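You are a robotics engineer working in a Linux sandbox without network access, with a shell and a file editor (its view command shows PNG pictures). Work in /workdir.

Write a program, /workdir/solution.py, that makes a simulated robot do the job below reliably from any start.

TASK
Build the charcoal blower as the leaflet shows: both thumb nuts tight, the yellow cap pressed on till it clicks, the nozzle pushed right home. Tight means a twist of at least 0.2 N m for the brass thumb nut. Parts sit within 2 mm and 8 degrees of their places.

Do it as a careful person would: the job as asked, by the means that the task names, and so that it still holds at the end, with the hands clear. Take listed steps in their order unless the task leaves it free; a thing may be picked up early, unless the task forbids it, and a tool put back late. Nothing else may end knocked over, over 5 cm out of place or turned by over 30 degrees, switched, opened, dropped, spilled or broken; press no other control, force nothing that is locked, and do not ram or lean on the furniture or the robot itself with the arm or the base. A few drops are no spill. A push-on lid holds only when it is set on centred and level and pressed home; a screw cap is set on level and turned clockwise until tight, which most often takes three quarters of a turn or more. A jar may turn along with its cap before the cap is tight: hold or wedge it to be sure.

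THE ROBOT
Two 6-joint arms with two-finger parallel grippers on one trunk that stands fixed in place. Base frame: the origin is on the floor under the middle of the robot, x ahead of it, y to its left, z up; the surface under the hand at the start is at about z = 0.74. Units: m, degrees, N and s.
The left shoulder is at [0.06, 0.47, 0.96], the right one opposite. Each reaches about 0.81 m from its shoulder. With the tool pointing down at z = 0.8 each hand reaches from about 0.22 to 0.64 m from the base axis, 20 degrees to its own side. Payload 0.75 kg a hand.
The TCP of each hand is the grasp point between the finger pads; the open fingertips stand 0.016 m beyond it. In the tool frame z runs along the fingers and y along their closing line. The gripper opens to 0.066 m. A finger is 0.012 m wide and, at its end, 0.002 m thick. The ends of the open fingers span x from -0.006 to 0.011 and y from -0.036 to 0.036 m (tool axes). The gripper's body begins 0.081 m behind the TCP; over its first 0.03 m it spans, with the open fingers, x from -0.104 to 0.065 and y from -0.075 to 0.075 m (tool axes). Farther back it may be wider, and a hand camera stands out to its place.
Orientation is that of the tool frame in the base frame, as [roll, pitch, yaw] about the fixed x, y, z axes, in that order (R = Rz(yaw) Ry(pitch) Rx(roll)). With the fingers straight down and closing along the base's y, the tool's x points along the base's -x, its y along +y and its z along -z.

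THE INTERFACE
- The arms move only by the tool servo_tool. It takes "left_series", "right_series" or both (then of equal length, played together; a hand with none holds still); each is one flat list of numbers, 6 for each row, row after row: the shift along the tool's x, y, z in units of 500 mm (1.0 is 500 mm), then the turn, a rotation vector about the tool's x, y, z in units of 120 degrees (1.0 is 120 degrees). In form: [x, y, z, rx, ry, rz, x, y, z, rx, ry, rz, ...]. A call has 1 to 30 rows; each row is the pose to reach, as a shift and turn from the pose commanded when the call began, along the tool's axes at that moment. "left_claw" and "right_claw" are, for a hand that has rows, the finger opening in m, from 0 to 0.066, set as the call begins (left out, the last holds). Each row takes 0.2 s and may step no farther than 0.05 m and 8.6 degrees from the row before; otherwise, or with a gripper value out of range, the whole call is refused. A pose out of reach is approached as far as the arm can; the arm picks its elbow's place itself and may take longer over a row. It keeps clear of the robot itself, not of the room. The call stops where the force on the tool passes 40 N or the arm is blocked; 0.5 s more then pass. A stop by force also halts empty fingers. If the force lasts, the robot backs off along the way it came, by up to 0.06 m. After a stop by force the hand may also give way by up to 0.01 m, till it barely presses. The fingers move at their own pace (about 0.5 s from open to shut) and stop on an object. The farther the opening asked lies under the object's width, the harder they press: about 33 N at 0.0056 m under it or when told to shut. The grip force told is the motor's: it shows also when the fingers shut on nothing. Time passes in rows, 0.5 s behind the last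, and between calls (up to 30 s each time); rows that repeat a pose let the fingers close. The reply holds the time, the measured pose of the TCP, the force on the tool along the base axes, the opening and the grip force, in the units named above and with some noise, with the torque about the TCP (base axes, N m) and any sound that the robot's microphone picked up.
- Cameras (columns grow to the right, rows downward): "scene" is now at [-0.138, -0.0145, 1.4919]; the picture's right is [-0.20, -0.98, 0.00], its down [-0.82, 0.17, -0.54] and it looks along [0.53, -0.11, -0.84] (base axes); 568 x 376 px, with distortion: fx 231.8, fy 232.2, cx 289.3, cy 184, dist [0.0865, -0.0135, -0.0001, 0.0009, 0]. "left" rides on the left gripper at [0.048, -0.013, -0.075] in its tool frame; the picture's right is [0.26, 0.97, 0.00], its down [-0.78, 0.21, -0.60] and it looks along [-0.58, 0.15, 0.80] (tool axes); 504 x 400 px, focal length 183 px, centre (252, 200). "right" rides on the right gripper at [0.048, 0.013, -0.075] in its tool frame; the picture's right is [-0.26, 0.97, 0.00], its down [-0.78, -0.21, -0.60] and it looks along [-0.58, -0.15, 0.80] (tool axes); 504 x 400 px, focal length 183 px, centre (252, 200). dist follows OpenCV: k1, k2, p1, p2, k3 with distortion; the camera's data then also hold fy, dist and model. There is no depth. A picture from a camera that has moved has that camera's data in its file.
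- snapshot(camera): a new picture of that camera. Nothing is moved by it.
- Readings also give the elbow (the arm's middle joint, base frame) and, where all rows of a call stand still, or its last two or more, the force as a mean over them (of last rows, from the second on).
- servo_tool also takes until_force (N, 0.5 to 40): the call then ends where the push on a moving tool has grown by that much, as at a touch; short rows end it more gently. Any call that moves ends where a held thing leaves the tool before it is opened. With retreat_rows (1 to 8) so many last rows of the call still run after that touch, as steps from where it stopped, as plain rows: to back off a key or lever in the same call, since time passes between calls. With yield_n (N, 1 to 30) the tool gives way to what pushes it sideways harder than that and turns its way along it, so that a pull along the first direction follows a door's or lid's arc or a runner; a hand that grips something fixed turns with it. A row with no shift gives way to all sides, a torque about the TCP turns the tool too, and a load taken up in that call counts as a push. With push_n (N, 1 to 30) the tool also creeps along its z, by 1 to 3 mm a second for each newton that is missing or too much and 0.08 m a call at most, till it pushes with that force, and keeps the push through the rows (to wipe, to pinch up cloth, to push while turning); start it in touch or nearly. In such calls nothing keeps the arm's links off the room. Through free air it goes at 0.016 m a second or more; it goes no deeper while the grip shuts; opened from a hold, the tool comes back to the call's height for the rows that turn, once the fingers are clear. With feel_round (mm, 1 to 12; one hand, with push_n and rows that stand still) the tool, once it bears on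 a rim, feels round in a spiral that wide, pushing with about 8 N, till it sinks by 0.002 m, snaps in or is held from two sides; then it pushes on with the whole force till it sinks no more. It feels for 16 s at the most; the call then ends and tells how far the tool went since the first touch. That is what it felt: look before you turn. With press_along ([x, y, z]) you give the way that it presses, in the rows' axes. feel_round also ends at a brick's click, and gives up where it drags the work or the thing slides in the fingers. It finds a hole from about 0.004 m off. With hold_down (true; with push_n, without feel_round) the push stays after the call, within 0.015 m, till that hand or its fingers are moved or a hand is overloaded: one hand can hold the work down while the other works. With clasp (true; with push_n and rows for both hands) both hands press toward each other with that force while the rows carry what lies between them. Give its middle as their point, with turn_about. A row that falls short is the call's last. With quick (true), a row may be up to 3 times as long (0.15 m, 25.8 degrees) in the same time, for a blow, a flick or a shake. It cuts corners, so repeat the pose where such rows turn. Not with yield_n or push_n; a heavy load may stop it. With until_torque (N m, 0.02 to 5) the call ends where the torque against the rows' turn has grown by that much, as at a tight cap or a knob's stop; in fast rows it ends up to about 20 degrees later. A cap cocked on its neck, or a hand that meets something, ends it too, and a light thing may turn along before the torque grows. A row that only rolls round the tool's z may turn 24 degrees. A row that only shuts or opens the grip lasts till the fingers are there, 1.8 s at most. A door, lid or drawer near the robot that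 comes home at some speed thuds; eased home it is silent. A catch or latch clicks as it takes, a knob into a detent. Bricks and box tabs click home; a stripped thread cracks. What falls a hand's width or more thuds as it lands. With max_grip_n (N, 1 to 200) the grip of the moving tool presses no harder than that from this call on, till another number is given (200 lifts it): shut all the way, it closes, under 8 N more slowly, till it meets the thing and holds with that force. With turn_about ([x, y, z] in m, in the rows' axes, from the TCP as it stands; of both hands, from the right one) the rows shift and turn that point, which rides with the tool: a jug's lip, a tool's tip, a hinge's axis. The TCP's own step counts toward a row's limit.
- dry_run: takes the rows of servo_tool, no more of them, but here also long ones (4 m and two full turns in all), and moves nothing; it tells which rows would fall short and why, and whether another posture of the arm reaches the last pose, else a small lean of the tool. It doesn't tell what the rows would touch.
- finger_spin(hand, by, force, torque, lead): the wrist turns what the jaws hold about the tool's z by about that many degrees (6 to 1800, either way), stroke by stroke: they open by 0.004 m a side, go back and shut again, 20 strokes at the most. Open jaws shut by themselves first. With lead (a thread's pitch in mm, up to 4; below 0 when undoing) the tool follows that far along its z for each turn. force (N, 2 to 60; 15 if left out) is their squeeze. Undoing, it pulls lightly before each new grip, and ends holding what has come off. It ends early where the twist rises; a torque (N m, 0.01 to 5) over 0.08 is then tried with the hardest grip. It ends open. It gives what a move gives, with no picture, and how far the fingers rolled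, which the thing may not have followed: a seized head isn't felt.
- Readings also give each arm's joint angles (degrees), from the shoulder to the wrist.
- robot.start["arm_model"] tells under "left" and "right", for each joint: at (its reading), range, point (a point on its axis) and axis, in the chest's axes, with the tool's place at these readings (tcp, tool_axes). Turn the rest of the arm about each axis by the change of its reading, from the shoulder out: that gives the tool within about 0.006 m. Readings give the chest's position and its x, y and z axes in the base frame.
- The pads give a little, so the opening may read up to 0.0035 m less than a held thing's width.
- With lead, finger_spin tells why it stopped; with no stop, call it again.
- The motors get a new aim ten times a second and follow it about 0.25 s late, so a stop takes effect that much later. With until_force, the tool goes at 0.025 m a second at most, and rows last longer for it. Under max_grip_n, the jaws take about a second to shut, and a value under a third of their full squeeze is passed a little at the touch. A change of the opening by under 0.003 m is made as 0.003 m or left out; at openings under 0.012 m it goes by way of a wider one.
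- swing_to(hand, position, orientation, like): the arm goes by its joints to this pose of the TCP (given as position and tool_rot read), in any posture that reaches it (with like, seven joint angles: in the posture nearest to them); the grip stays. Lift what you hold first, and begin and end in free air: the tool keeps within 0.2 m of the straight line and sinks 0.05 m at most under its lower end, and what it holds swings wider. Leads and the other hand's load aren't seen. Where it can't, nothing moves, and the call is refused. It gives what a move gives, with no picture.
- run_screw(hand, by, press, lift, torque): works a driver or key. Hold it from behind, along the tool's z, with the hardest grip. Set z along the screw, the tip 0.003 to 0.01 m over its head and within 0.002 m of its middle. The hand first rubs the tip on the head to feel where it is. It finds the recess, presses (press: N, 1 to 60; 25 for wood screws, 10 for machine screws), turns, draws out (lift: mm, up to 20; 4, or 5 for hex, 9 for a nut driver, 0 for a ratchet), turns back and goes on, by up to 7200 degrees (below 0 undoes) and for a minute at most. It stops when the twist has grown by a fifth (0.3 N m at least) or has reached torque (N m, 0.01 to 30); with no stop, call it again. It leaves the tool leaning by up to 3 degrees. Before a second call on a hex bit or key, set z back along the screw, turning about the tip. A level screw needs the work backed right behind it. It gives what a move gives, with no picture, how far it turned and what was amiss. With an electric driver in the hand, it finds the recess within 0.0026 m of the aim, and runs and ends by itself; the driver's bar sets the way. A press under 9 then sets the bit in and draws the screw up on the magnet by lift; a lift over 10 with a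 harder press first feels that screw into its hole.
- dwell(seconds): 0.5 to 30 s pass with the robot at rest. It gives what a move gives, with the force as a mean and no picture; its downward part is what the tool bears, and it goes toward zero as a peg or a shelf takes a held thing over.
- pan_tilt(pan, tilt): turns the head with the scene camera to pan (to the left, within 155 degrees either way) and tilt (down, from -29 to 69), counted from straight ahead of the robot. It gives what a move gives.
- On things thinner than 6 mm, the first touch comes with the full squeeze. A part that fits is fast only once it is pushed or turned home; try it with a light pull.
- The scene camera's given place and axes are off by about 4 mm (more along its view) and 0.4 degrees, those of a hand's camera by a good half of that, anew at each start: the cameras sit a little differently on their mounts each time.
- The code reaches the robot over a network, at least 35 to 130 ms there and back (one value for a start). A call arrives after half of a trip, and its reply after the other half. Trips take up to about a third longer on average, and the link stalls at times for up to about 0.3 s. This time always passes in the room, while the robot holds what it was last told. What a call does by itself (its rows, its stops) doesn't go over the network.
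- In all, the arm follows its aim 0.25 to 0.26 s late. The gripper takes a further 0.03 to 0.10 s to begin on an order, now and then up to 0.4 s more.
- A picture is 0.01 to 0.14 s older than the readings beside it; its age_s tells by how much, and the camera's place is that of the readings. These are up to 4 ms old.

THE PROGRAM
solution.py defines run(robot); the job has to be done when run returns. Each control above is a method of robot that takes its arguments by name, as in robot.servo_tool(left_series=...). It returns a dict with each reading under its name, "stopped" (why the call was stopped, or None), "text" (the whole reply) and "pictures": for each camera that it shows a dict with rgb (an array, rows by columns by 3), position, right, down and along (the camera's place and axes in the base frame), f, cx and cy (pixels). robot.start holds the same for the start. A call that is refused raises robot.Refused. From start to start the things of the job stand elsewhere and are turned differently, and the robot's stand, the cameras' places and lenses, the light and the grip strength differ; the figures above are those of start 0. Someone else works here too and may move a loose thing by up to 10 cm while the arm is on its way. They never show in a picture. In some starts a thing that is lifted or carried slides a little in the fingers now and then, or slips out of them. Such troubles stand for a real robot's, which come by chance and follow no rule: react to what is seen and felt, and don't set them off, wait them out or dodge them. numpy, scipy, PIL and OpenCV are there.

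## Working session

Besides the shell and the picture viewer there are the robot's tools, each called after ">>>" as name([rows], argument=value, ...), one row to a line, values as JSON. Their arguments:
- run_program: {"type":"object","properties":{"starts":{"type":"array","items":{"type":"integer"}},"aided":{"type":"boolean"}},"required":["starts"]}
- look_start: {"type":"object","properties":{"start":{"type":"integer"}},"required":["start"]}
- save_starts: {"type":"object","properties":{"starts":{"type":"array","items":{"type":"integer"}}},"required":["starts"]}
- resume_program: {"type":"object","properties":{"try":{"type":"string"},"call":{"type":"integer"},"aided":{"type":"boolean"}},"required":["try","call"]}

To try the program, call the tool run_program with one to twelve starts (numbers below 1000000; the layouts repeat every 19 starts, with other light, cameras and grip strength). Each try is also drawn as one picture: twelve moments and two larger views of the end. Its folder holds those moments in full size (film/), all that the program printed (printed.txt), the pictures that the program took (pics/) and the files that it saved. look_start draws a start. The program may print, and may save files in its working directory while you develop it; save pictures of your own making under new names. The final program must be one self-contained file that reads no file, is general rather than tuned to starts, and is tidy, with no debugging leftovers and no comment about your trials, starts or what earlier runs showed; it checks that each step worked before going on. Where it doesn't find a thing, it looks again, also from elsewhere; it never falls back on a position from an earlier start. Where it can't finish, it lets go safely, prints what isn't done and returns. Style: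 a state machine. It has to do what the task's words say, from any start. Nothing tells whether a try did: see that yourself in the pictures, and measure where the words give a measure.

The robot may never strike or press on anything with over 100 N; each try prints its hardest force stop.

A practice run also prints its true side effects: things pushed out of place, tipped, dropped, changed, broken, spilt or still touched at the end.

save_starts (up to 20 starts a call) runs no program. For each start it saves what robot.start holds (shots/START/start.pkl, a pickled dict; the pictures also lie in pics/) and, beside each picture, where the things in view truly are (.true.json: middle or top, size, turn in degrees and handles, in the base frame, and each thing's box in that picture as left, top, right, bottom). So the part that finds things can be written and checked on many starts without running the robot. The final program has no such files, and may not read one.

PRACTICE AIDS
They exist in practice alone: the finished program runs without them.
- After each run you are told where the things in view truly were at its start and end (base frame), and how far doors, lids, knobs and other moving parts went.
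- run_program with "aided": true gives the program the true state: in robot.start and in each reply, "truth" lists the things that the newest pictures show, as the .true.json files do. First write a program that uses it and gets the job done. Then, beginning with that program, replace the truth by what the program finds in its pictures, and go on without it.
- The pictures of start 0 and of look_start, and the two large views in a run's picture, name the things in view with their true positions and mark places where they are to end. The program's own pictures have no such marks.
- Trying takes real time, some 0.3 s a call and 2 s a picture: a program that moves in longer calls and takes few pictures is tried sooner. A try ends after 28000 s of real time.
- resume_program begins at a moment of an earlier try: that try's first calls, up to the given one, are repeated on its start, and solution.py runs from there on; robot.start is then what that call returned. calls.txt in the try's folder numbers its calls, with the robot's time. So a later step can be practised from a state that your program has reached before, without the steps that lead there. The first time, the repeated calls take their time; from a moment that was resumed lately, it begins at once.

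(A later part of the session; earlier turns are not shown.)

```bash
cd /workdir; cat dev/mk.py dev/tail.py dev/brief.py /tmp/head.py; cat dev/show.py | head -60
```

```text
"""mk.py [final] | [RUN CALL] [-x experiment.py]"""
import sys,glob,pickle,zlib,base64
open("/workdir/solution.py","w").write("def run(robot): print(\"build failed\")\n")
a=sys.argv[1:]; src=''.join(open(f).read()+('\n' if i else '\n') for i,f in enumerate(sorted(glob.glob('/workdir/src/*.py')))).rstrip()+'\n'
if a!=['final']:
    x=''
    if '-x' in a: i=a.index('-x'); x=open(a[i+1]).read(); a=a[:i]
    r=None
    if a:
        C=pickle.load(open(f'/workdir/runs/{a[0]}/log.pkl','rb'))['checks']; n,st,d=[c for c in C if c[0]==int(a[1])][-1]; print(n,st); r=base64.b64encode(zlib.compress(pickle.dumps((n,d))))
    src+=open('/workdir/dev/tail.py').read()+f'\nRESUME={r!r}\n'+x
compile(src,'s','exec'); open('/workdir/solution.py','w').write(src)

# ======== DEV TAIL
import pickle,io,base64,zlib,time,traceback,json
np.set_printoptions(linewidth=200,suppress=True,precision=2)
TR={'blue blower case':('case',90,(6,-25)),'blower side plate':('plate',90,(-6,-7.5)),'fan wheel':('fan',0,(0,0)),'red crank gear':('red gear',0,(0,0)),'cream double gear':('cream gear',0,(0,0)),'blower crank':('crank',0,(24.5,0)),'blower nozzle':('nozzle',0,(44,0)),'brass thumb nut':('nut',0,(0,0)),'yellow crank cap':('cap',0,(0,0)),'bronze bush':('bush',0,(0,0))}
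class Dev: n=0; truth=None; out=None; looks=[]; job=None; checks=[]; clock=0; calls=[]
def say(*a):
    print(f'[{Dev.n}]',*a,file=Dev.out); Dev.out.flush()
class Spy:
    def __init__(s,r): s.r=r; s.start=r.start; s.Refused=r.Refused
    def __getattr__(s,k):
        def f(**kw):
            rep=getattr(s.r,k)(**kw); Dev.n+=1
            if 'clock' in rep: Dev.clock=rep['clock']
            if k=='snapshot': Dev.truth=rep.get('truth')
            else: Dev.calls.append((Dev.n,k,{a:b for a,b in kw.items() if 'series' not in a},{a:b for a,b in rep.items() if a not in('pictures','truth')}))
            extra=[l for l in rep['text'].split('\n') if not l.startswith(('left','right','clock','chest','head','truth'))] if k!='snapshot' else []
            if rep.get('stopped') or k not in('servo_tool','snapshot','swing_to') or 'feel_round' in kw or any(w in rep['text'] for w in('sound','heard','click','thud')): say(k,' '.join(extra)[:400])
            return rep
        return f
def dumps(job):
    b=io.BytesIO(); P=pickle.Pickler(b); shapes={id(p.shape):p.name for p in job.parts}; surf={id(p.surface):p.name for p in job.parts}
    def pid(o):
        if isinstance(o,type) and globals().get(o.__name__) is o and o.__module__==Job.__module__: return ('c',o.__name__)
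        if o is job.rig.robot: return ('r',)
        if id(o) in shapes: return ('s',shapes[id(o)])
        if id(o) in surf: return ('u',surf[id(o)])
        if isinstance(o,Match): return ('m',)
        if o is ANY_WAY: return ('a',)
    P.persistent_id=pid; P.dump(job); return b.getvalue()
def loads(data,robot):
    U=pickle.Unpickler(io.BytesIO(data)); K={e[0]:e[1] for e in KIT}
    U.persistent_load=lambda p: globals()[p[1]] if p[0]=='c' else robot if p[0]=='r' else K[p[1]]() if p[0]=='s' else K[p[1]]().surface() if p[0]=='u' else ANY_WAY if p[0]=='a' else None
    return U.load()
def true_poses(truth):
    res=[]
    for t in ((truth['things'] if isinstance(truth,dict) else truth) or []):
        if t['name'] in TR:
            k,dy,off=TR[t['name']]; res.append((k,level(t['centre'][0],t['centre'][1],t['foot_top_z'][0],t['yaw']+dy)@pose((-off[0]*MM,-off[1]*MM,0)),t['tilt']))
    return res
def errs(job,parts,truth):
    TP=true_poses(truth); o=[]
    for p in parts:
        c=[(T,tl) for k,T,tl in TP if k==p.name]
        if not c: o.append(p.name[:5]); continue
        T,tl=min(c,key=lambda e:norm(e[0][:3,3]-p.world[:3,3])); d=(p.world[:3,3]-T[:3,3])*1000
        o.append(f"{p.name[:5]}:{d[0]:.0f},{d[1]:.0f},{d[2]:.0f}"+(f",{wrap(yaw_of(p.world)-yaw_of(T),p.period):.0f}d" if p.period else '')+(f",t{tl}" if tl else ''))
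    return ' '.join(o)
def install():
    _look=Sight.look
    def look(self,arm,picture,*a,**k):
        job=Dev.job; was={p:p.known for p in self.parts}; blob=dumps(job)
        v=_look(self,arm,picture,*a,**k)
        Dev.looks.append(dict(n=Dev.n,side=arm.side,state=job.state,job=blob,truth=Dev.truth,pic={k:(cv2.imencode('.png',np.asarray(x))[1] if k=='rgb' else x) for k,x in picture.items()}))
        say(' look',len(Dev.looks)-1,arm.side[0],*[('+' if p.known else '-')+p.name for p in was if was[p]!=p.known],'|',errs(job,[p for p in was if p.match and (norm(p.centre-arm.pose[:3,3])<0.13 or not was[p])],Dev.truth))
        return v
    Sight.look=look
    _settle=Arm.settle
    def settle(self,target,point=np.zeros(3),*a,**k):
        n=Dev.n; r=_settle(self,target,point,*a,**k); d=(apply(self.pose,point)-apply(target,point))*1000
        if not r: say('  settle failed',Dev.n-n,d,np.degrees(twist_between(self.pose,target)[3:]),self.q.round())
        return r
    Arm.settle=settle
    _take=Hands.take
    def take(self,g,*a,**k):
        say('take',g.part.name,g.arm.side,'lean',g.lean,'askew',round(g.askew(g.part.world)),'rough'*g.rough,g.part.world[:2,3]); r=_take(self,g,*a,**k); say('  gap',round(g.arm.gap*1000,1),'of',round(g.width*1000,1)); return r
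    Hands.take=take
    _off=Job.advance
    def advance(self):
        st=self.state; g=self.grip; d=self.done; _off(self)
        if st in('line_up','enter','slide_on','check','screw','press','push_home') and g:
            b=self.named(STEPS[d].base)[0]; o=((inverse(b.world)@g.part.world)[:3,3]-self.seat[:3,3])*1000
            say('  off',o.round(1),'yaw',round(wrap(yaw_of(g.part.world)-yaw_of(b.world@self.seat),g.part.period or 1e-6),1),'tilt',round(tilt_of(g.part.world),1))
    Job.advance=advance
def run(robot):
    Dev.out=open('out.txt','w'); Dev.looks=[]; Dev.checks=[]; Dev.calls=[]; Dev.n=0; spy=Spy(robot); Dev.truth=robot.start.get('truth'); t0=time.time(); install()
    globals()['print']=lambda *a,**k: __import__('builtins').print(*a,**k) if 'file' in k else say('>>',*a)
    if RESUME: Dev.n,data=pickle.loads(zlib.decompress(base64.b64decode(RESUME))); job=loads(data,spy)
    else: job=Job(spy)
    Dev.job=job
    try:
        if 'experiment' in globals(): experiment(job)
        while job.state:
            Dev.checks.append((Dev.n,job.state,dumps(job))); say('==',job.state,f't={Dev.clock:.0f}')
            job.advance()
    except Exception: say(traceback.format_exc()[-1200:])
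    Dev.checks.append((Dev.n,'end',dumps(job)))
    say('done real',round(time.time()-t0),'sim',round(Dev.clock),'looks',len(Dev.looks))
    pickle.dump(dict(looks=Dev.looks,checks=Dev.checks,calls=Dev.calls),open('log.pkl','wb'))
"""brief.py RUN... : one short account for each run"""
import sys,glob,re
for r in sys.argv[1:]:
  for f in sorted(glob.glob(f'/workdir/runs/{r}*/out.txt')):
    o=[]; last=None
    for l in open(f):
        l=l.rstrip(); m=re.match(r'\[(\d+)\] (.*)',l)
        if not m: o.append('\n   '+l); continue
        n,t=m.groups(); t=t.strip()
        if t.startswith('=='):
            st=t.split()[1]
            if st in('search','recover') or (st=='line_up' and last=='enter'): o.append(f'<{st}@{n}>')
            last=st
        elif t.startswith('take'): w=t.split(); o.append(w[1][:4]+('' if last=='fetch' else '~'))
        elif t.startswith('look'):
            ch=re.findall(r' (-[a-z]+)',t.split('|')[0]); o+=ch
        elif t.startswith('settle failed'): o.append('sf')
        elif t.startswith(('gap','off')): pass
        elif 'heard: snap' in t: o.append('SNAP')
        elif 'twist' in t and 'stopped' in t or 'torque' in t and 'Setback' not in t: o.append('tq')
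        else: o.append(f'\n   [{n}] {t[:170]}\n  ')
    print(f.split('/')[3],*o)
def ck(job,name):
    Dev.checks.append((Dev.n,name,dumps(job))); say('==',name)
def off(job):
    g=job.grip; b=job.base; return np.r_[((inverse(b.world)@g.part.world)[:3,3]-job.seat[:3,3])*1000,wrap(yaw_of(g.part.world)-yaw_of(b.world@job.seat),g.part.period or 1e-6),tilt_of(g.part.world)].round(1)
"""show.py RUN look... : re-run looks offline and draw the outlines"""
from lib import *
import builtins
_t=open('/workdir/dev/tail.py').read(); _run=run; exec(_t); 
def get(runname):
    return pickle.load(open(f'/workdir/runs/{runname}/log.pkl','rb'))
def redo(l,do=True):
    job=loads(l['job'],None); pic=dict(l['pic']); pic['rgb']=cv2.imdecode(pic['rgb'],1); arm=[a for a in job.rig.arms if a.side==l['side']][0]
    v=job.sight.look(arm,pic) if do else None
    return job,arm,pic,v
def draw(job,arm,v,focus=None,r=70,z=3,label='',dots=True):
    outs=[]
    for p in job.parts:
        if p.known and dots:
            pl=inverse(arm.camera.world)@p.world
            if pl[2,3]>0.02: outs.append(Outline(v,p.shape,pl,job.sight.screens(v,p)).search(1.5))
    c=np.array([252,200.]) if focus is None else v.project(apply(inverse(arm.camera.world),focus))
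    return overlay(v,outs,c,r,z,label)
if __name__=='__main__':
    a=sys.argv[1:]; opt=dict(x.split('=') for x in a if '=' in x); a=[x for x in a if '=' not in x]; L=get(a[0])['looks']; ims=[]
    for i in a[1:]:
        job,arm,pic,v=redo(L[int(i)]); f=opt.get('f'); r=float(opt.get('r',90))
        print(i,*[f'{p.name}:s{p.match.support:.2f},c{p.match.colour:.2f},h{p.match.share:.2f},u{p.match.surprise:.1f}' for p in job.parts if p.match and norm(p.centre-arm.pose[:3,3])<0.13])
        if f=='all': ims.append(draw(job,arm,v,None,252,1,i,opt.get('d','1')=='1')[52:452]); continue
        focus=min(job.named(f.replace('_',' ')),key=lambda p:norm(p.centre-arm.pose[:3,3])).centre if f else apply(arm.pose,(0.004,0,0.02))
        ims.append(draw(job,arm,v,focus,r,float(opt.get('w',420))/2/r,i,opt.get('d','1')=='1'))
    sheet(ims,min(len(ims),int(opt.get('c',3))))
```

```bash
cd /workdir; python3 dev/mk.py
```

```text
(no output)
```

>>> run_program(starts=[101,102,103,104], aided=true)

```text
start 101: the program ran to its end; ended at 1198 s after 827 calls; force stops 0; side effects: none; picture: runs/035_start101/film.png
truly, at the start (base frame, m): bronze bush middle [0.614, -0.203, 0.745], turned 137.0 degrees; fan wheel middle [0.431, 0.202, 0.761], turned 63.0 degrees; blower side plate middle [0.634, 0.318, 0.765], turned 169.0 degrees; cream double gear middle [0.546, -0.19, 0.75], turned 19.0 degrees; red crank gear middle [0.279, -0.288, 0.75], turned 39.0 degrees; blower crank middle [0.312, -0.159, 0.761], turned 167.0 degrees; blower nozzle middle [0.618, -0.33, 0.757], turned 31.0 degrees; brass thumb nut middle [0.344, 0.072, 0.747], turned 87.0 degrees; brass thumb nut middle [0.415, 0.084, 0.747], turned 106.0 degrees; yellow crank cap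 middle [0.465, -0.146, 0.747], turned -33.0 degrees; blue blower case middle [0.587, -0.045, 0.77], turned -90.0 degrees
truly, at the end (base frame, m): fan wheel middle [0.302, -0.01, 0.776], turned 49.0 degrees; blower side plate middle [0.296, -0.017, 0.805], turned -94.0 degrees; cream double gear middle [0.305, 0.024, 0.797], turned 11.0 degrees; red crank gear middle [0.336, 0.002, 0.809], turned 86.0 degrees; blower crank middle [0.334, -0.023, 0.829], turned -94.0 degrees; blower nozzle middle [0.253, -0.136, 0.758], turned -94.0 degrees; brass thumb nut middle [0.246, 0.036, 0.791], turned -12.0 degrees; brass thumb nut middle [0.335, -0.074, 0.791], turned 51.0 degrees; yellow crank cap middle [0.336, 0.002, 0.828], turned 7.0 degrees; blue faucet lever middle [0.478, 0.502, 0.746], turned -140.0 degrees; blue gland nut middle [0.46, 0.59, 0.748], turned -90.0 degrees; brass spindle middle [0.57, 0.51, 0.766], turned -90.0 degrees; black seat ring middle [0.55, 0.58, 0.745], turned -90.0 degrees

start 102: the program ran to its end; ended at 1273 s after 896 calls; force stops 0; side effects: none; picture: runs/035_start102/film.png
truly, at the start (base frame, m): bronze bush middle [0.425, 0.067, 0.745], turned -165.0 degrees; fan wheel middle [0.322, 0.206, 0.761], turned 30.0 degrees; blower side plate middle [0.675, 0.373, 0.765], turned -135.0 degrees; cream double gear middle [0.354, -0.021, 0.75], turned -170.0 degrees; red crank gear middle [0.643, -0.354, 0.75], turned -146.0 degrees; blower crank middle [0.515, -0.273, 0.761], turned -35.0 degrees; blower nozzle middle [0.508, -0.19, 0.757], turned 173.0 degrees; brass thumb nut middle [0.474, 0.156, 0.747], turned 39.0 degrees; brass thumb nut middle [0.534, 0.157, 0.747], turned -28.0 degrees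; yellow crank cap middle [0.413, -0.132, 0.747], turned -131.0 degrees; blue blower case middle [0.587, 0.005, 0.77], turned -90.0 degrees
truly, at the end (base frame, m): fan wheel middle [0.294, -0.019, 0.776], turned 10.0 degrees; blower side plate middle [0.287, -0.025, 0.805], turned -97.0 degrees; cream double gear middle [0.299, 0.015, 0.797], turned 157.0 degrees; red crank gear middle [0.328, -0.009, 0.809], turned -97.0 degrees; blower crank middle [0.325, -0.034, 0.829], turned -97.0 degrees; blower nozzle middle [0.237, -0.142, 0.758], turned -98.0 degrees; brass thumb nut middle [0.323, -0.085, 0.791], turned -174.0 degrees; brass thumb nut middle [0.241, 0.03, 0.791], turned -94.0 degrees; yellow crank cap middle [0.328, -0.009, 0.828], turned -94.0 degrees; blue faucet lever middle [0.478, 0.552, 0.746], turned -140.0 degrees; blue gland nut middle [0.46, 0.64, 0.748], turned -90.0 degrees; brass spindle middle [0.57, 0.56, 0.766], turned -90.0 degrees

start 103: the program ran to its end; ended at 1227 s after 866 calls; force stops 0; side effects: none; picture: runs/035_start103/film.png
truly, at the start (base frame, m): bronze bush middle [0.686, -0.23, 0.745], turned -90.0 degrees; fan wheel middle [0.437, 0.357, 0.761], turned 97.0 degrees; blower side plate middle [0.62, 0.31, 0.765], turned -16.0 degrees; cream double gear middle [0.482, -0.067, 0.75], turned -157.0 degrees; red crank gear middle [0.465, -0.26, 0.75], turned -109.0 degrees; blower crank middle [0.302, -0.008, 0.761], turned -19.0 degrees; blower nozzle middle [0.587, -0.135, 0.757], turned -121.0 degrees; brass thumb nut middle [0.382, 0.184, 0.747], turned -30.0 degrees; brass thumb nut middle [0.45, 0.111, 0.747], turned -69.0 degrees; yellow crank cap middle [0.407, 0.04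, 0.747], turned 88.0 degrees; blue blower case middle [0.587, 0.105, 0.77], turned -90.0 degrees
truly, at the end (base frame, m): fan wheel middle [0.29, -0.003, 0.776], turned 46.0 degrees; blower side plate middle [0.283, -0.01, 0.805], turned -98.0 degrees; cream double gear middle [0.294, 0.031, 0.797], turned -66.0 degrees; red crank gear middle [0.324, 0.006, 0.809], turned -7.0 degrees; blower crank middle [0.32, -0.019, 0.829], turned -97.0 degrees; blower nozzle middle [0.234, -0.126, 0.758], turned -97.0 degrees; brass thumb nut middle [0.318, -0.069, 0.792], turned -130.0 degrees; brass thumb nut middle [0.237, 0.046, 0.791], turned -133.0 degrees; yellow crank cap middle [0.324, 0.006, 0.828], turned 33.0 degrees; blue faucet lever middle [0.478, 0.652, 0.746], turned -140.0 degrees; blue gland nut middle [0.46, 0.74, 0.748], turned -90.0 degrees; blue blower case middle [0.293, -0.028, 0.77], turned -98.0 degrees

start 104: the program ran to its end; ended at 1358 s after 947 calls; force stops 0; side effects: none; picture: runs/035_start104/film.png
truly, at the start (base frame, m): bronze bush middle [0.433, -0.078, 0.745], turned 11.0 degrees; fan wheel middle [0.33, 0.324, 0.761], turned -176.0 degrees; blower side plate middle [0.573, 0.332, 0.765], turned -73.0 degrees; cream double gear middle [0.563, -0.252, 0.75], turned 105.0 degrees; red crank gear middle [0.372, 0.028, 0.75], turned -98.0 degrees; blower crank middle [0.59, -0.06, 0.761], turned 23.0 degrees; blower nozzle middle [0.464, -0.18, 0.757], turned 113.0 degrees; brass thumb nut middle [0.445, 0.203, 0.747], turned -41.0 degrees; brass thumb nut middle [0.37, 0.21, 0.747], turned 68.0 degrees; yellow crank cap middle [0.419, 0.118, 0.747], turned 86.0 degrees; blue blower case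 middle [0.587, 0.105, 0.77], turned -90.0 degrees
truly, at the end (base frame, m): fan wheel middle [0.304, -0.005, 0.776], turned 97.0 degrees; blower side plate middle [0.297, -0.011, 0.805], turned -100.0 degrees; cream double gear middle [0.31, 0.028, 0.797], turned -95.0 degrees; red crank gear middle [0.339, 0.003, 0.809], turned -9.0 degrees; blower crank middle [0.336, -0.022, 0.829], turned -97.0 degrees; blower nozzle middle [0.242, -0.125, 0.758], turned -100.0 degrees; brass thumb nut middle [0.33, -0.072, 0.791], turned -46.0 degrees; brass thumb nut middle [0.253, 0.046, 0.791], turned -2.0 degrees; yellow crank cap middle [0.339, 0.003, 0.828], turned 31.0 degrees; blue faucet lever middle [0.478, 0.652, 0.746], turned -140.0 degrees; brass spindle middle [0.57, 0.66, 0.766], turned -90.0 degrees; blue gland nut middle [0.46, 0.74, 0.748], turned -90.0 degrees
```

```bash
cd /workdir; python3 dev/brief.py 035 036 037 038
```

```text
035_start101 <search@2> cran~ nut~ cap~ case~ bush bush <line_up@159> sf fan 
   [200] >> Setback: the fan lies elsewhere.
   <recover@200> fan sf plat plat <line_up@288> nut <line_up@338> sf <line_up@360> tq nut nut tq crea sf red cran <line_up@695> cap sf SNAP nozz nozz 
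   [827] >> The blower is built.
   
   [827] done real 925 sim 1198 looks 189
  
035_start102 <search@2> crea~ bush~ -bush 
   [60] >> Setback: the bush doesn't show where it was.
   <recover@60> bush~ case~ sf bush fan plat plat sf nut sf tq nut nut <line_up@426> <line_up@440> 
   [457] >> Setback: the nut doesn't go on.
   <recover@457> nut <line_up@497> <line_up@511> sf sf 
   [540] >> Setback: the nut doesn't go on.
   <recover@540> nut <line_up@573> tq crea red red cran <line_up@789> cap SNAP nozz 
   [896] >> The blower is built.
   
   [896] done real 965 sim 1272 looks 204
  
035_start103 <search@2> cran~ cap~ nut~ crea~ case~ bush -bush 
   [137] >> Setback: the bush doesn't show where it was.
   <recover@137> bush bush fan sf plat <line_up@270> nut <line_up@316> sf sf tq nut nut <line_up@478> tq crea <line_up@608> red cran cap <line_up@718> SNAP 
   [746] >> Setback: the nozzle can't be got at.
   <recover@746> <search@749> nozz sf sf sf sf sf sf sf 
   [866] >> The blower is built.
   
   [866] done real 945 sim 1227 looks 190
  
035_start104 <search@2> -cap -bush red~ cap~ case~ bush fan plat 
   [187] servo_tool stopped in row 4 (left hand): the held thing left the tool; the commanded pose is now the measured one
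   
   [187] >> Setback: the plate has slipped in the fingers.
   <recover@187> plat nut sf tq nut -nut 
   [366] >> Setback: the nut doesn't show where it was.
   <recover@366> nut nut 
   [400] servo_tool stopped in row 5 (right hand): the held thing left the tool; the commanded pose is now the measured one
   
   [400] >> Setback: the nut has slipped in the fingers.
   <recover@400> nut tq crea red 
   [562] servo_tool stopped in row 4 (left hand): the held thing left the tool; the commanded pose is now the measured one
   
   [562] >> Setback: the red gear has slipped in the fingers.
   <recover@562> red <line_up@593> sf cran sf 
   [649] >> Setback: the fingers missed the crank.
   <recover@649> cran 
   [663] >> Setback: the crank doesn't show where it was.
   <recover@663> <search@666> cran cran sf sf 
   [762] >> Setback: the crank sticks before its seat.
   <recover@762> cran sf sf cap sf sf SNAP nozz sf 
   [947] >> The blower is built.
   
   [947] done real 1037 sim 1358 looks 193
  
```

View /workdir/runs/035_start103/film.png

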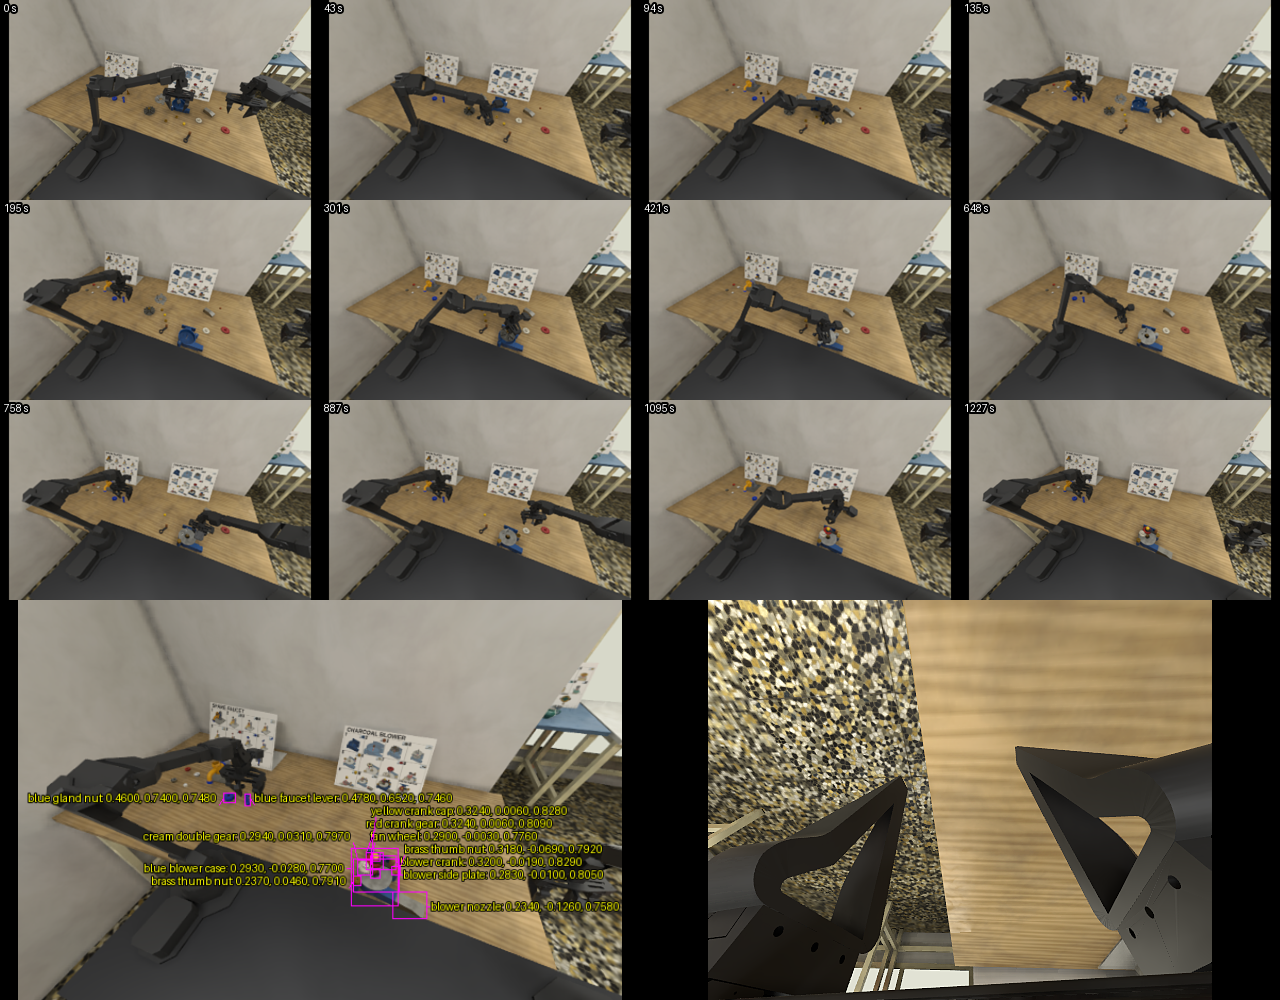

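```bash
cd /workdir; ls runs/035_start103 runs/035_start103/film; sed -n '/== fetch t=10[0-9][0-9]/,$p' runs/035_start103/out.txt | cut -c1-200 | tail -90
```

```text
runs/035_start103:
calls.txt
film
film.png
log.pkl
out.txt
pics
printed.txt
solution.py

runs/035_start103/film:
00_0s.png
01_43s.png
02_94s.png
03_135s.png
04_195s.png
05_301s.png
06_421s.png
07_648s.png
08_758s.png
09_887s.png
10_1095s.png
11_1227s.png
[682] == fetch t=1012
[682] take cap left lean 0 askew 1  [0.45 0.2 ]
[684]  look 159 l | cap:14,-11,0
[690]  look 160 l | cap:13,-10,0
[696]   gap 20.8 of 22.2
[697] == line_up t=1035
[699]  look 161 l | case:7,-9,0,-1d plate:8,-8,1,-1d fan:8,-8,-1,-1d crank:9,-9,2,-2d,t1 red g:8,-9,0,-1d,t1 cream:9,-9,0,-32d nut:7,-10,-0 nut:9,-7,-0 cap:9,-9,-1
[701]  look 162 l | case:7,-9,0,-1d plate:8,-8,1,-1d fan:8,-8,-1,-1d crank:9,-9,2,-2d,t1 red g:8,-9,0,-1d,t1 cream:9,-9,0,-32d nut:7,-10,-0 nut:9,-7,-0 cap:8,-10,-1
[708]  look 163 l | case:7,-9,0,-1d plate:8,-8,1,-1d fan:8,-8,-1,-1d crank:9,-9,2,-2d,t1 red g:8,-9,1,-1d,t1 cream:9,-9,0,-32d nut:7,-10,-0 nut:9,-7,-0 cap:8,-10,-0
[715]  look 164 l | case:7,-9,0,-1d plate:8,-8,1,-1d fan:8,-8,-1,-1d crank:9,-9,2,-2d,t1 red g:8,-9,1,-1d,t1 cream:9,-9,0,-32d nut:7,-9,-0 nut:9,-7,-0 cap:9,-10,-0
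[715]   off [ 0.2  0.4 13.3] yaw 0.0 tilt 0.3
[715] == enter t=1056
[717]  look 165 l | case:7,-9,0,-1d plate:8,-8,1,-1d fan:8,-8,-1,-1d crank:9,-9,2,-2d,t1 red g:8,-9,1,-1d,t1 cream:9,-8,0,-32d nut:7,-9,-0 nut:9,-7,-0 cap:8,-9,0,t1
[718]   off [ 0.4 -0.3 12.6] yaw -0.0 tilt 0.3
[718] == line_up t=1061
[720]  look 166 l | case:7,-8,0,-1d plate:8,-8,1,-1d fan:8,-8,-1,-1d crank:9,-8,2,-2d,t1 red g:8,-9,1,-1d,t1 cream:9,-8,0,-32d nut:9,-7,-0 cap:8,-9,0
[722]  look 167 l | case:7,-8,0,-1d plate:8,-8,1,-1d fan:8,-8,-1,-1d crank:9,-8,2,-2d,t1 red g:8,-9,1,-1d,t1 cream:9,-8,0,-32d nut:7,-9,-0 nut:9,-7,-0 cap:9,-9,0,t1
[728]  look 168 l | case:7,-8,0,-1d plate:8,-8,1,-1d fan:8,-8,-1,-1d crank:9,-8,2,-2d,t1 red g:8,-9,1,-1d,t1 cream:9,-8,0,-32d nut:7,-9,-0 nut:9,-7,-0 cap:9,-9,0,t1
[729]  look 169 l | case:7,-8,0,-1d plate:8,-8,1,-1d fan:8,-8,-1,-1d crank:9,-8,2,-2d,t1 red g:8,-9,1,-1d,t1 cream:9,-8,0,-32d nut:7,-9,-0 nut:9,-7,-0 cap:8,-9,0,t1
[729]   off [ 0.3 -0.1 13.8] yaw -0.0 tilt 0.2
[729] == enter t=1071
[731]  look 170 l | case:7,-8,0,-1d plate:8,-8,1,-1d crank:9,-8,2,-2d,t1 red g:8,-9,1,-1d,t1 cream:9,-8,0,-32d nut:7,-9,-0 nut:9,-7,-0 cap:8,-9,0
[732]   off [-0.  -0.   1.6] yaw -0.0 tilt 0.0
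[732] == check t=1077
[734]  look 171 l | case:7,-8,0,-1d plate:8,-8,1,-1d fan:8,-8,-1,-1d crank:8,-8,2,-2d,t1 red g:8,-9,1,-1d,t1 cream:9,-8,0,-32d nut:7,-9,-0 cap:8,-9,1
[734]   off [-0.2  0.   1.4] yaw -0.0 tilt 0.2
[734] == press t=1078
[742] servo_tool heard: snap
[744]   off [-0.2  0.   1.4] yaw -0.0 tilt 0.2
[744] == check t=1091
[746]  look 172 l | plate:8,-8,1,-1d crank:8,-8,2,-2d,t1 red g:8,-9,1,-1d,t1 cream:9,-8,0,-32d cap:8,-9,1
[746]   off [-0.2  0.   0.9] yaw 0.0 tilt 0.2
[746] == take_stock t=1092
[746] == fetch t=1092
[746] >> Setback: the nozzle can't be got at.
[746] == recover t=1092
[749]  look 173 l | crank:9,-8,2,-2d,t1 cap:8,-9,2
[749] == take_stock t=1096
[749] == search t=1096
[753]  look 174 r | 
[755]  look 175 r +nozzle | nozzl:8,-14,-0,-1d
[755] == take_stock t=1107
[755] == fetch t=1107
[755] take nozzle right lean 22 askew 27  [ 0.62 -0.11]
[757]  look 176 r | nozzl:8,-14,-0,-1d
[760]  look 177 r | nozzl:8,-14,-0,-1d
[766]   gap 34.0 of 35.0
[767] == line_up t=1121
[769]  look 178 r | nozzl:6,-8,1,-1d,t1
[771]  look 179 r | nozzl:6,-8,0,-1d
[781]   settle failed 10 [0.47 0.25 1.44] [-0.05  0.22 -0.41] [ 56.  19. 134.  58.  13. -86.]
[782]  look 180 r | nozzl:7,-8,0,-1d
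[792]   settle failed 10 [0.9  1.06 1.25] [-0.    0.23 -0.85] [ 56.  19. 134.  58.  13. -86.]
[793]  look 181 r | nozzl:7,-7,0,-1d
[803]   settle failed 10 [-2.06  0.64  0.65] [ 0.69 -0.02 -0.59] [ 56.  19. 134.  57.  14. -85.]
[804]  look 182 r | nozzl:6,-8,0,-1d,t1
[814]   settle failed 10 [2.45 2.36 2.85] [ 0.08  0.63 -0.04] [ 55.  19. 134.  59.  13. -88.]
[815]  look 183 r | nozzl:7,-8,1,-1d,t1
[825]   settle failed 10 [3.45 4.73 3.51] [-0.06  0.64 -1.21] [ 55.  19. 133.  57.  13. -85.]
[825]   off [  2.8 -24.1   3.5] yaw -1.2 tilt 0.7
[825] == enter t=1180
[827]  look 184 r | case:7,-9,0,-1d nozzl:7,-7,1,-1d
[827]   off [  0.3 -10.6   1.9] yaw 0.8 tilt 0.9
[827] == slide_on t=1182
[830]  look 185 r | case:6,-13,0,0d plate:6,-13,1,0d fan:6,-13,-1,0d nozzl:7,-9,-1,-1d
[831]   off [0. 0. 0.] yaw 0.7 tilt 0.3
[831] == check t=1187
[833]  look 186 r | case:7,-12,0,-0d plate:7,-11,1,-1d nozzl:7,-10,3,-1d,t3 nut:7,-12,-0
[833]   off [0.5 0.2 0.3] yaw -0.3 tilt 2.4
[833] == push_home t=1189
[835]  look 187 r | nozzl:7,-9,3,-1d,t3 nut:7,-12,-0
[846]   settle failed 10 [0.16 2.56 3.89] [0.43 0.9  2.02] [ 57.  15. 132.  51.  15. -78.]
[847]  look 188 r | case:7,-12,0,-0d nozzl:7,-9,3,-1d,t3
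[858]   settle failed 10 [ 1.83 -0.9   4.96] [-0.52 -0.08  0.88] [ 58.  21. 130.  58.  11. -84.]
[862]   off [0.5 0.4 0.6] yaw -0.4 tilt 2.7
[862] == check t=1219
[864]  look 189 r | nozzl:7,-9,3,-1d,t3
[864]   off [0.4 0.1 0.7] yaw -0.2 tilt 2.8
[864] == take_stock t=1220
[864] == finish t=1220
[866] >> The blower is built.
[866] done real 945 sim 1227 looks 190
```

>>> run_program(starts=[105,106,107,108,109,110,111,112], aided=true)

```text
start 105: the program ran to its end; ended at 1078 s after 728 calls; force stops 0; side effects: none; picture: runs/036_start105/film.png
truly, at the start (base frame, m): bronze bush middle [0.449, 0.227, 0.745], turned 169.0 degrees; fan wheel middle [0.358, 0.256, 0.761], turned 83.0 degrees; blower side plate middle [0.581, 0.224, 0.765], turned 70.0 degrees; cream double gear middle [0.366, -0.127, 0.75], turned 84.0 degrees; red crank gear middle [0.399, -0.215, 0.75], turned 44.0 degrees; blower crank middle [0.45, -0.02, 0.761], turned 74.0 degrees; blower nozzle middle [0.584, -0.233, 0.757], turned 59.0 degrees; brass thumb nut middle [0.447, 0.058, 0.747], turned 59.0 degrees; brass thumb nut middle [0.454, 0.141, 0.747], turned 29.0 degrees; yellow crank cap middle [0.462, -0.115, 0.747], turned 91.0 degrees; blue blower case middle [0.587, -0.045, 0.77], turned -90.0 degrees
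truly, at the end (base frame, m): fan wheel middle [0.293, -0.021, 0.776], turned 43.0 degrees; blower side plate middle [0.287, -0.028, 0.805], turned -97.0 degrees; cream double gear middle [0.298, 0.012, 0.797], turned 158.0 degrees; red crank gear middle [0.328, -0.011, 0.809], turned 82.0 degrees; blower crank middle [0.324, -0.037, 0.829], turned -98.0 degrees; blower nozzle middle [0.239, -0.146, 0.758], turned -97.0 degrees; brass thumb nut middle [0.323, -0.087, 0.791], turned -35.0 degrees; brass thumb nut middle [0.239, 0.026, 0.791], turned -33.0 degrees; yellow crank cap middle [0.328, -0.011, 0.828], turned 130.0 degrees; blue faucet lever middle [0.478, 0.502, 0.746], turned -140.0 degrees; blue gland nut middle [0.46, 0.59, 0.748], turned -90.0 degrees; brass spindle middle [0.57, 0.51, 0.766], turned -90.0 degrees; black seat ring middle [0.55, 0.58, 0.745], turned -90.0 degrees

start 106: the program ran to its end; ended at 1425 s after 1029 calls; force stops 0; side effects: none; picture: runs/036_start106/film.png
truly, at the start (base frame, m): bronze bush middle [0.454, 0.012, 0.745], turned -171.0 degrees; fan wheel middle [0.389, 0.229, 0.761], turned -60.0 degrees; blower side plate middle [0.571, 0.379, 0.765], turned 83.0 degrees; cream double gear middle [0.564, -0.094, 0.75], turned -149.0 degrees; red crank gear middle [0.45, -0.338, 0.75], turned -49.0 degrees; blower crank middle [0.401, -0.215, 0.761], turned 98.0 degrees; blower nozzle middle [0.628, -0.244, 0.757], turned 50.0 degrees; brass thumb nut middle [0.504, 0.212, 0.747], turned 158.0 degrees; brass thumb nut middle [0.476, 0.075, 0.747], turned -87.0 degrees; yellow crank cap middle [0.46, 0.121, 0.747], turned -23.0 degrees; blue blower case middle [0.587, 0.055, 0.77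], turned -90.0 degrees
truly, at the end (base frame, m): fan wheel middle [0.309, -0.014, 0.776], turned -92.0 degrees; blower side plate middle [0.303, -0.022, 0.805], turned -93.0 degrees; cream double gear middle [0.311, 0.019, 0.797], turned -125.0 degrees; red crank gear middle [0.342, -0.002, 0.809], turned -2.0 degrees; blower crank middle [0.342, -0.027, 0.829], turned -91.0 degrees; blower nozzle middle [0.628, -0.244, 0.757], turned 50.0 degrees; brass thumb nut middle [0.252, 0.029, 0.791], turned 102.0 degrees; brass thumb nut middle [0.343, -0.078, 0.791], turned -144.0 degrees; yellow crank cap middle [0.342, -0.002, 0.828], turned -71.0 degrees; blue faucet lever middle [0.478, 0.602, 0.746], turned -140.0 degrees; blue gland nut middle [0.46, 0.69, 0.748], turned -90.0 degrees; black seat ring middle [0.55, 0.68, 0.745], turned -90.0 degrees

start 107: the program ran to its end; ended at 1013 s after 675 calls; force stops 0; side effects: none; picture: runs/036_start107/film.png
truly, at the start (base frame, m): bronze bush middle [0.413, -0.135, 0.745], turned 35.0 degrees; fan wheel middle [0.417, 0.247, 0.761], turned -106.0 degrees; blower side plate middle [0.622, 0.321, 0.765], turned -50.0 degrees; cream double gear middle [0.363, 0.053, 0.75], turned 92.0 degrees; red crank gear middle [0.506, -0.313, 0.75], turned -161.0 degrees; blower crank middle [0.602, -0.173, 0.761], turned -55.0 degrees; blower nozzle middle [0.651, -0.353, 0.757], turned 3.0 degrees; brass thumb nut middle [0.432, 0.128, 0.747], turned -100.0 degrees; brass thumb nut middle [0.461, -0.053, 0.747], turned -132.0 degrees; yellow crank cap middle [0.51, -0.139, 0.747], turned 93.0 degrees; blue blower case middle [0.587, 0.005, 0.77], turned -90.0 degrees
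truly, at the end (base frame, m): fan wheel middle [0.3, -0.005, 0.776], turned -139.0 degrees; blower side plate middle [0.294, -0.013, 0.805], turned -93.0 degrees; cream double gear middle [0.302, 0.029, 0.797], turned 152.0 degrees; red crank gear middle [0.334, 0.007, 0.809], turned -92.0 degrees; blower crank middle [0.333, -0.018, 0.829], turned -92.0 degrees; blower nozzle middle [0.253, -0.133, 0.758], turned -93.0 degrees; brass thumb nut middle [0.243, 0.039, 0.791], turned -139.0 degrees; brass thumb nut middle [0.333, -0.069, 0.791], turned -132.0 degrees; yellow crank cap middle [0.333, 0.007, 0.828], turned 150.0 degrees; blue faucet lever middle [0.478, 0.552, 0.746], turned -140.0 degrees; blue gland nut middle [0.46, 0.64, 0.748], turned -90.0 degrees; brass spindle middle [0.57, 0.56, 0.766], turned -90.0 degrees

start 108: the program ran to its end; ended at 1075 s after 730 calls; force stops 0; side effects: none; picture: runs/036_start108/film.png
truly, at the start (base frame, m): bronze bush middle [0.461, -0.238, 0.745], turned -63.0 degrees; fan wheel middle [0.39, 0.351, 0.761], turned -63.0 degrees; blower side plate middle [0.58, 0.332, 0.765], turned 83.0 degrees; cream double gear middle [0.463, 0.098, 0.75], turned 178.0 degrees; red crank gear middle [0.466, -0.165, 0.75], turned 110.0 degrees; blower crank middle [0.586, -0.276, 0.761], turned 98.0 degrees; blower nozzle middle [0.594, -0.125, 0.757], turned -141.0 degrees; brass thumb nut middle [0.434, 0.182, 0.747], turned -58.0 degrees; brass thumb nut middle [0.492, 0.223, 0.747], turned -24.0 degrees; yellow crank cap middle [0.377, -0.045, 0.747], turned 175.0 degrees; blue blower case middle [0.587, 0.055, 0.77], turned -90.0 degrees
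truly, at the end (base frame, m): fan wheel middle [0.307, -0.004, 0.776], turned -131.0 degrees; blower side plate middle [0.3, -0.011, 0.805], turned -96.0 degrees; cream double gear middle [0.31, 0.03, 0.797], turned 118.0 degrees; red crank gear middle [0.34, 0.007, 0.809], turned 174.0 degrees; blower crank middle [0.338, -0.018, 0.829], turned -97.0 degrees; blower nozzle middle [0.255, -0.129, 0.758], turned -95.0 degrees; brass thumb nut middle [0.337, -0.07, 0.791], turned -162.0 degrees; brass thumb nut middle [0.252, 0.043, 0.791], turned -134.0 degrees; yellow crank cap middle [0.34, 0.007, 0.828], turned -146.0 degrees; blue faucet lever middle [0.478, 0.602, 0.746], turned -140.0 degrees; blue gland nut middle [0.46, 0.69, 0.748], turned -90.0 degrees; brass spindle middle [0.57, 0.61, 0.766], turned -90.0 degrees; black seat ring middle [0.55, 0.68, 0.745], turned -90.0 degrees

start 109: the program ran to its end; ended at 1139 s after 809 calls; force stops 0; side effects: none; picture: runs/036_start109/film.png
truly, at the start (base frame, m): bronze bush middle [0.361, 0.112, 0.745], turned 92.0 degrees; fan wheel middle [0.32, 0.214, 0.761], turned -133.0 degrees; blower side plate middle [0.592, 0.309, 0.765], turned -19.0 degrees; cream double gear middle [0.522, -0.368, 0.75], turned 94.0 degrees; red crank gear middle [0.287, -0.112, 0.75], turned 175.0 degrees; blower crank middle [0.766, -0.278, 0.761], turned 7.0 degrees; blower nozzle middle [0.65, -0.293, 0.757], turned 127.0 degrees; brass thumb nut middle [0.412, 0.011, 0.747], turned 41.0 degrees; brass thumb nut middle [0.324, 0.017, 0.747], turned -146.0 degrees; yellow crank cap middle [0.434, -0.104, 0.747], turned -104.0 degrees; blue blower case middle [0.587, -0.045, 0.77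], turned -90.0 degrees; blue faucet lever middle [0.478, 0.502, 0.746], turned -140.0 degrees
truly, at the end (base frame, m): fan wheel middle [0.303, -0.003, 0.776], turned -166.0 degrees; blower side plate middle [0.297, -0.011, 0.805], turned -94.0 degrees; cream double gear middle [0.306, 0.03, 0.797], turned -170.0 degrees; red crank gear middle [0.337, 0.008, 0.809], turned 177.0 degrees; blower crank middle [0.335, -0.017, 0.829], turned -93.0 degrees; blower nozzle middle [0.254, -0.13, 0.758], turned -94.0 degrees; brass thumb nut middle [0.247, 0.042, 0.791], turned -13.0 degrees; brass thumb nut middle [0.336, -0.068, 0.791], turned 133.0 degrees; yellow crank cap middle [0.336, 0.008, 0.828], turned -62.0 degrees; blue faucet lever middle [0.478, 0.502, 0.746], turned -140.0 degrees; blue gland nut middle [0.46, 0.59, 0.748], turned -90.0 degrees; brass spindle middle [0.57, 0.51, 0.766], turned -90.0 degrees; black seat ring middle [0.55, 0.58, 0.745], turned -90.0 degrees

start 110: the program ran to its end; ended at 1085 s after 772 calls; force stops 0; side effects: none; picture: runs/036_start110/film.png
truly, at the start (base frame, m): bronze bush middle [0.476, -0.293, 0.745], turned -140.0 degrees; fan wheel middle [0.504, 0.239, 0.761], turned -146.0 degrees; blower side plate middle [0.668, 0.257, 0.765], turned 8.0 degrees; cream double gear middle [0.358, -0.229, 0.75], turned -92.0 degrees; red crank gear middle [0.318, -0.11, 0.75], turned 113.0 degrees; blower crank middle [0.538, -0.372, 0.761], turned -131.0 degrees; blower nozzle middle [0.623, -0.227, 0.757], turned -110.0 degrees; brass thumb nut middle [0.408, 0.079, 0.747], turned 116.0 degrees; brass thumb nut middle [0.525, 0.105, 0.747], turned -169.0 degrees; yellow crank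 cap middle [0.45, -0.033, 0.747], turned 148.0 degrees; blue blower case middle [0.587, -0.045, 0.77], turned -90.0 degrees
truly, at the end (base frame, m): fan wheel middle [0.303, -0.006, 0.776], turned 152.0 degrees; blower side plate middle [0.296, -0.011, 0.805], turned -100.0 degrees; cream double gear middle [0.309, 0.028, 0.797], turned -26.0 degrees; red crank gear middle [0.338, 0.003, 0.809], turned 170.0 degrees; blower crank middle [0.333, -0.022, 0.829], turned -100.0 degrees; blower nozzle middle [0.241, -0.126, 0.758], turned -100.0 degrees; brass thumb nut middle [0.329, -0.073, 0.791], turned 80.0 degrees; brass thumb nut middle [0.252, 0.045, 0.791], turned 23.0 degrees; yellow crank cap middle [0.337, 0.003, 0.828], turned 156.0 degrees; blue faucet lever middle [0.478, 0.502, 0.746], turned -140.0 degrees; blue gland nut middle [0.46, 0.59, 0.748], turned -90.0 degrees; brass spindle middle [0.57, 0.51, 0.766], turned -90.0 degrees; black seat ring middle [0.55, 0.58, 0.745], turned -90.0 degrees

start 111: the program ran to its end; ended at 1144 s after 749 calls; force stops 0; side effects: none; picture: runs/036_start111/film.png
truly, at the start (base frame, m): bronze bush middle [0.469, 0.099, 0.745], turned 71.0 degrees; fan wheel middle [0.459, 0.257, 0.761], turned 83.0 degrees; blower side plate middle [0.642, 0.231, 0.765], turned -99.0 degrees; cream double gear middle [0.443, -0.259, 0.75], turned -172.0 degrees; red crank gear middle [0.432, -0.01, 0.75], turned 122.0 degrees; blower crank middle [0.487, -0.115, 0.761], turned -45.0 degrees; blower nozzle middle [0.567, -0.271, 0.757], turned -131.0 degrees; brass thumb nut middle [0.403, 0.116, 0.747], turned -62.0 degrees; brass thumb nut middle [0.299, 0.11, 0.747], turned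 66.0 degrees; yellow crank cap middle [0.357, 0.015, 0.747], turned -7.0 degrees; blue blower case middle [0.587, 0.055, 0.77], turned -90.0 degrees
truly, at the end (base frame, m): fan wheel middle [0.299, -0.009, 0.776], turned 45.0 degrees; blower side plate middle [0.292, -0.015, 0.805], turned -99.0 degrees; cream double gear middle [0.304, 0.025, 0.797], turned -24.0 degrees; red crank gear middle [0.333, 0.0, 0.809], turned 172.0 degrees; blower crank middle [0.33, -0.025, 0.829], turned -98.0 degrees; blower nozzle middle [0.24, -0.131, 0.758], turned -99.0 degrees; brass thumb nut middle [0.247, 0.041, 0.791], turned -124.0 degrees; brass thumb nut middle [0.326, -0.075, 0.791], turned 41.0 degrees; yellow crank cap middle [0.333, 0.0, 0.828], turned -46.0 degrees; blue faucet lever middle [0.478, 0.602, 0.746], turned -140.0 degrees; blue gland nut middle [0.46, 0.69, 0.748], turned -90.0 degrees; brass spindle middle [0.57, 0.61, 0.766], turned -90.0 degrees; black seat ring middle [0.55, 0.68, 0.745], turned -90.0 degrees

start 112: the program ran to its end; ended at 1269 s after 843 calls; force stops 0; side effects: none; picture: runs/036_start112/film.png
truly, at the start (base frame, m): bronze bush middle [0.499, -0.38, 0.745], turned 30.0 degrees; fan wheel middle [0.334, 0.09, 0.761], turned 74.0 degrees; blower side plate middle [0.603, 0.322, 0.765], turned 140.0 degrees; cream double gear middle [0.458, -0.103, 0.75], turned -3.0 degrees; red crank gear middle [0.297, -0.234, 0.75], turned -74.0 degrees; blower crank middle [0.589, -0.253, 0.761], turned -146.0 degrees; blower nozzle middle [0.584, -0.356, 0.757], turned 94.0 degrees; brass thumb nut middle [0.595, 0.157, 0.747], turned -9.0 degrees; brass thumb nut middle [0.437, 0.07, 0.747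], turned -22.0 degrees; yellow crank cap middle [0.395, -0.092, 0.747], turned -176.0 degrees; blue blower case middle [0.587, -0.045, 0.77], turned -90.0 degrees
truly, at the end (base frame, m): fan wheel middle [0.304, -0.004, 0.776], turned 50.0 degrees; blower side plate middle [0.298, -0.011, 0.805], turned -94.0 degrees; cream double gear middle [0.307, 0.03, 0.797], turned 43.0 degrees; red crank gear middle [0.338, 0.008, 0.809], turned -1.0 degrees; blower crank middle [0.337, -0.018, 0.829], turned -91.0 degrees; blower nozzle middle [0.257, -0.131, 0.758], turned -93.0 degrees; brass thumb nut middle [0.248, 0.04, 0.791], turned 33.0 degrees; brass thumb nut middle [0.338, -0.068, 0.791], turned -99.0 degrees; yellow crank cap middle [0.338, 0.008, 0.828], turned -135.0 degrees; blue faucet lever middle [0.478, 0.502, 0.746], turned -140.0 degrees; blue gland nut middle [0.46, 0.59, 0.748], turned -90.0 degrees; brass spindle middle [0.57, 0.51, 0.766], turned -90.0 degrees; black seat ring middle [0.55, 0.58, 0.745], turned -90.0 degrees
```

```bash
cd /workdir; sed -i "s/        elif t.startswith('settle failed'): o.append('sf')/        elif t.startswith('settle failed'): o.append('sf')\n        elif 'left the tool' in t or 'is built' in t: o.append('LEFT' if 'left the' in t else 'BUILT')\n        elif 'Setback' in t: o.append('{'+t[12:]+'}')/" dev/brief.py; python3 dev/brief.py 036
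```

```text
036_start105 <search@2> crea~ nut~ cran~ sf cap~ case~ bush fan sf plat <line_up@237> nut tq nut nut <line_up@411> tq crea sf sf red sf cran cap SNAP nozz nozz BUILT 
   [728] done real 867 sim 1078 looks 168
  
036_start106 <search@2> bush~ cap~ nut~ case~ bush fan sf plat sf <line_up@223> <line_up@235> {the plate doesn't go on.} <recover@247> plat nut -nozzle tq <search@392> nut nut tq crea crea sf red sf cran cap sf SNAP sf sf 
   [1029] >> Not done: the cap, the nozzle.
   
   [1029] done real 978 sim 1425 looks 207
  
036_start107 <search@2> crea~ nut~ case~ bush fan plat <line_up@180> sf nut tq nut tq crea red <line_up@492> cran cran cap SNAP nozz nozz sf BUILT 
   [675] done real 802 sim 1013 looks 160
  
036_start108 <search@2> cap~ crea~ case~ bush fan plat <line_up@183> nut nut nut sf tq crea <line_up@497> sf red <line_up@545> sf sf <line_up@581> cran <line_up@622> sf cap SNAP nozz BUILT 
   [730] done real 904 sim 1075 looks 170
  
036_start109 <search@2> red~ nut~ nut~ cap~ case~ bush fan plat nut <line_up@268> tq nut nut tq crea red <line_up@587> sf sf sf nozz cran sf cran <line_up@710> cap SNAP nozz {the nozzle doesn't show where it was.} <recover@763> nozz BUILT 
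   [809] done real 904 sim 1139 looks 179
  
036_start110 <search@2> red~ cap~ case~ sf bush sf fan <line_up@164> sf plat plat sf nut sf tq nut nut tq crea red cran cap sf <line_up@653> SNAP nozz sf sf sf sf BUILT 
   [772] done real 863 sim 1085 looks 160
  
036_start111 <search@2> cap~ nut~ red~ bush~ case~ bush fan plat plat nut sf tq nut nut tq crea red sf cran cap SNAP <search@679> nozz BUILT 
   [749] done real 880 sim 1144 looks 169
  
036_start112 <search@2> -crank red~ fan~ cap~ nut~ crea~ case~ sf -nut <search@167> bush fan sf plat sf nut sf nut sf tq nut nut sf <line_up@500> sf tq crea <line_up@632> red cran cran sf <line_up@725> cap SNAP nozz sf sf BUILT 
   [843] done real 937 sim 1269 looks 184
  
```

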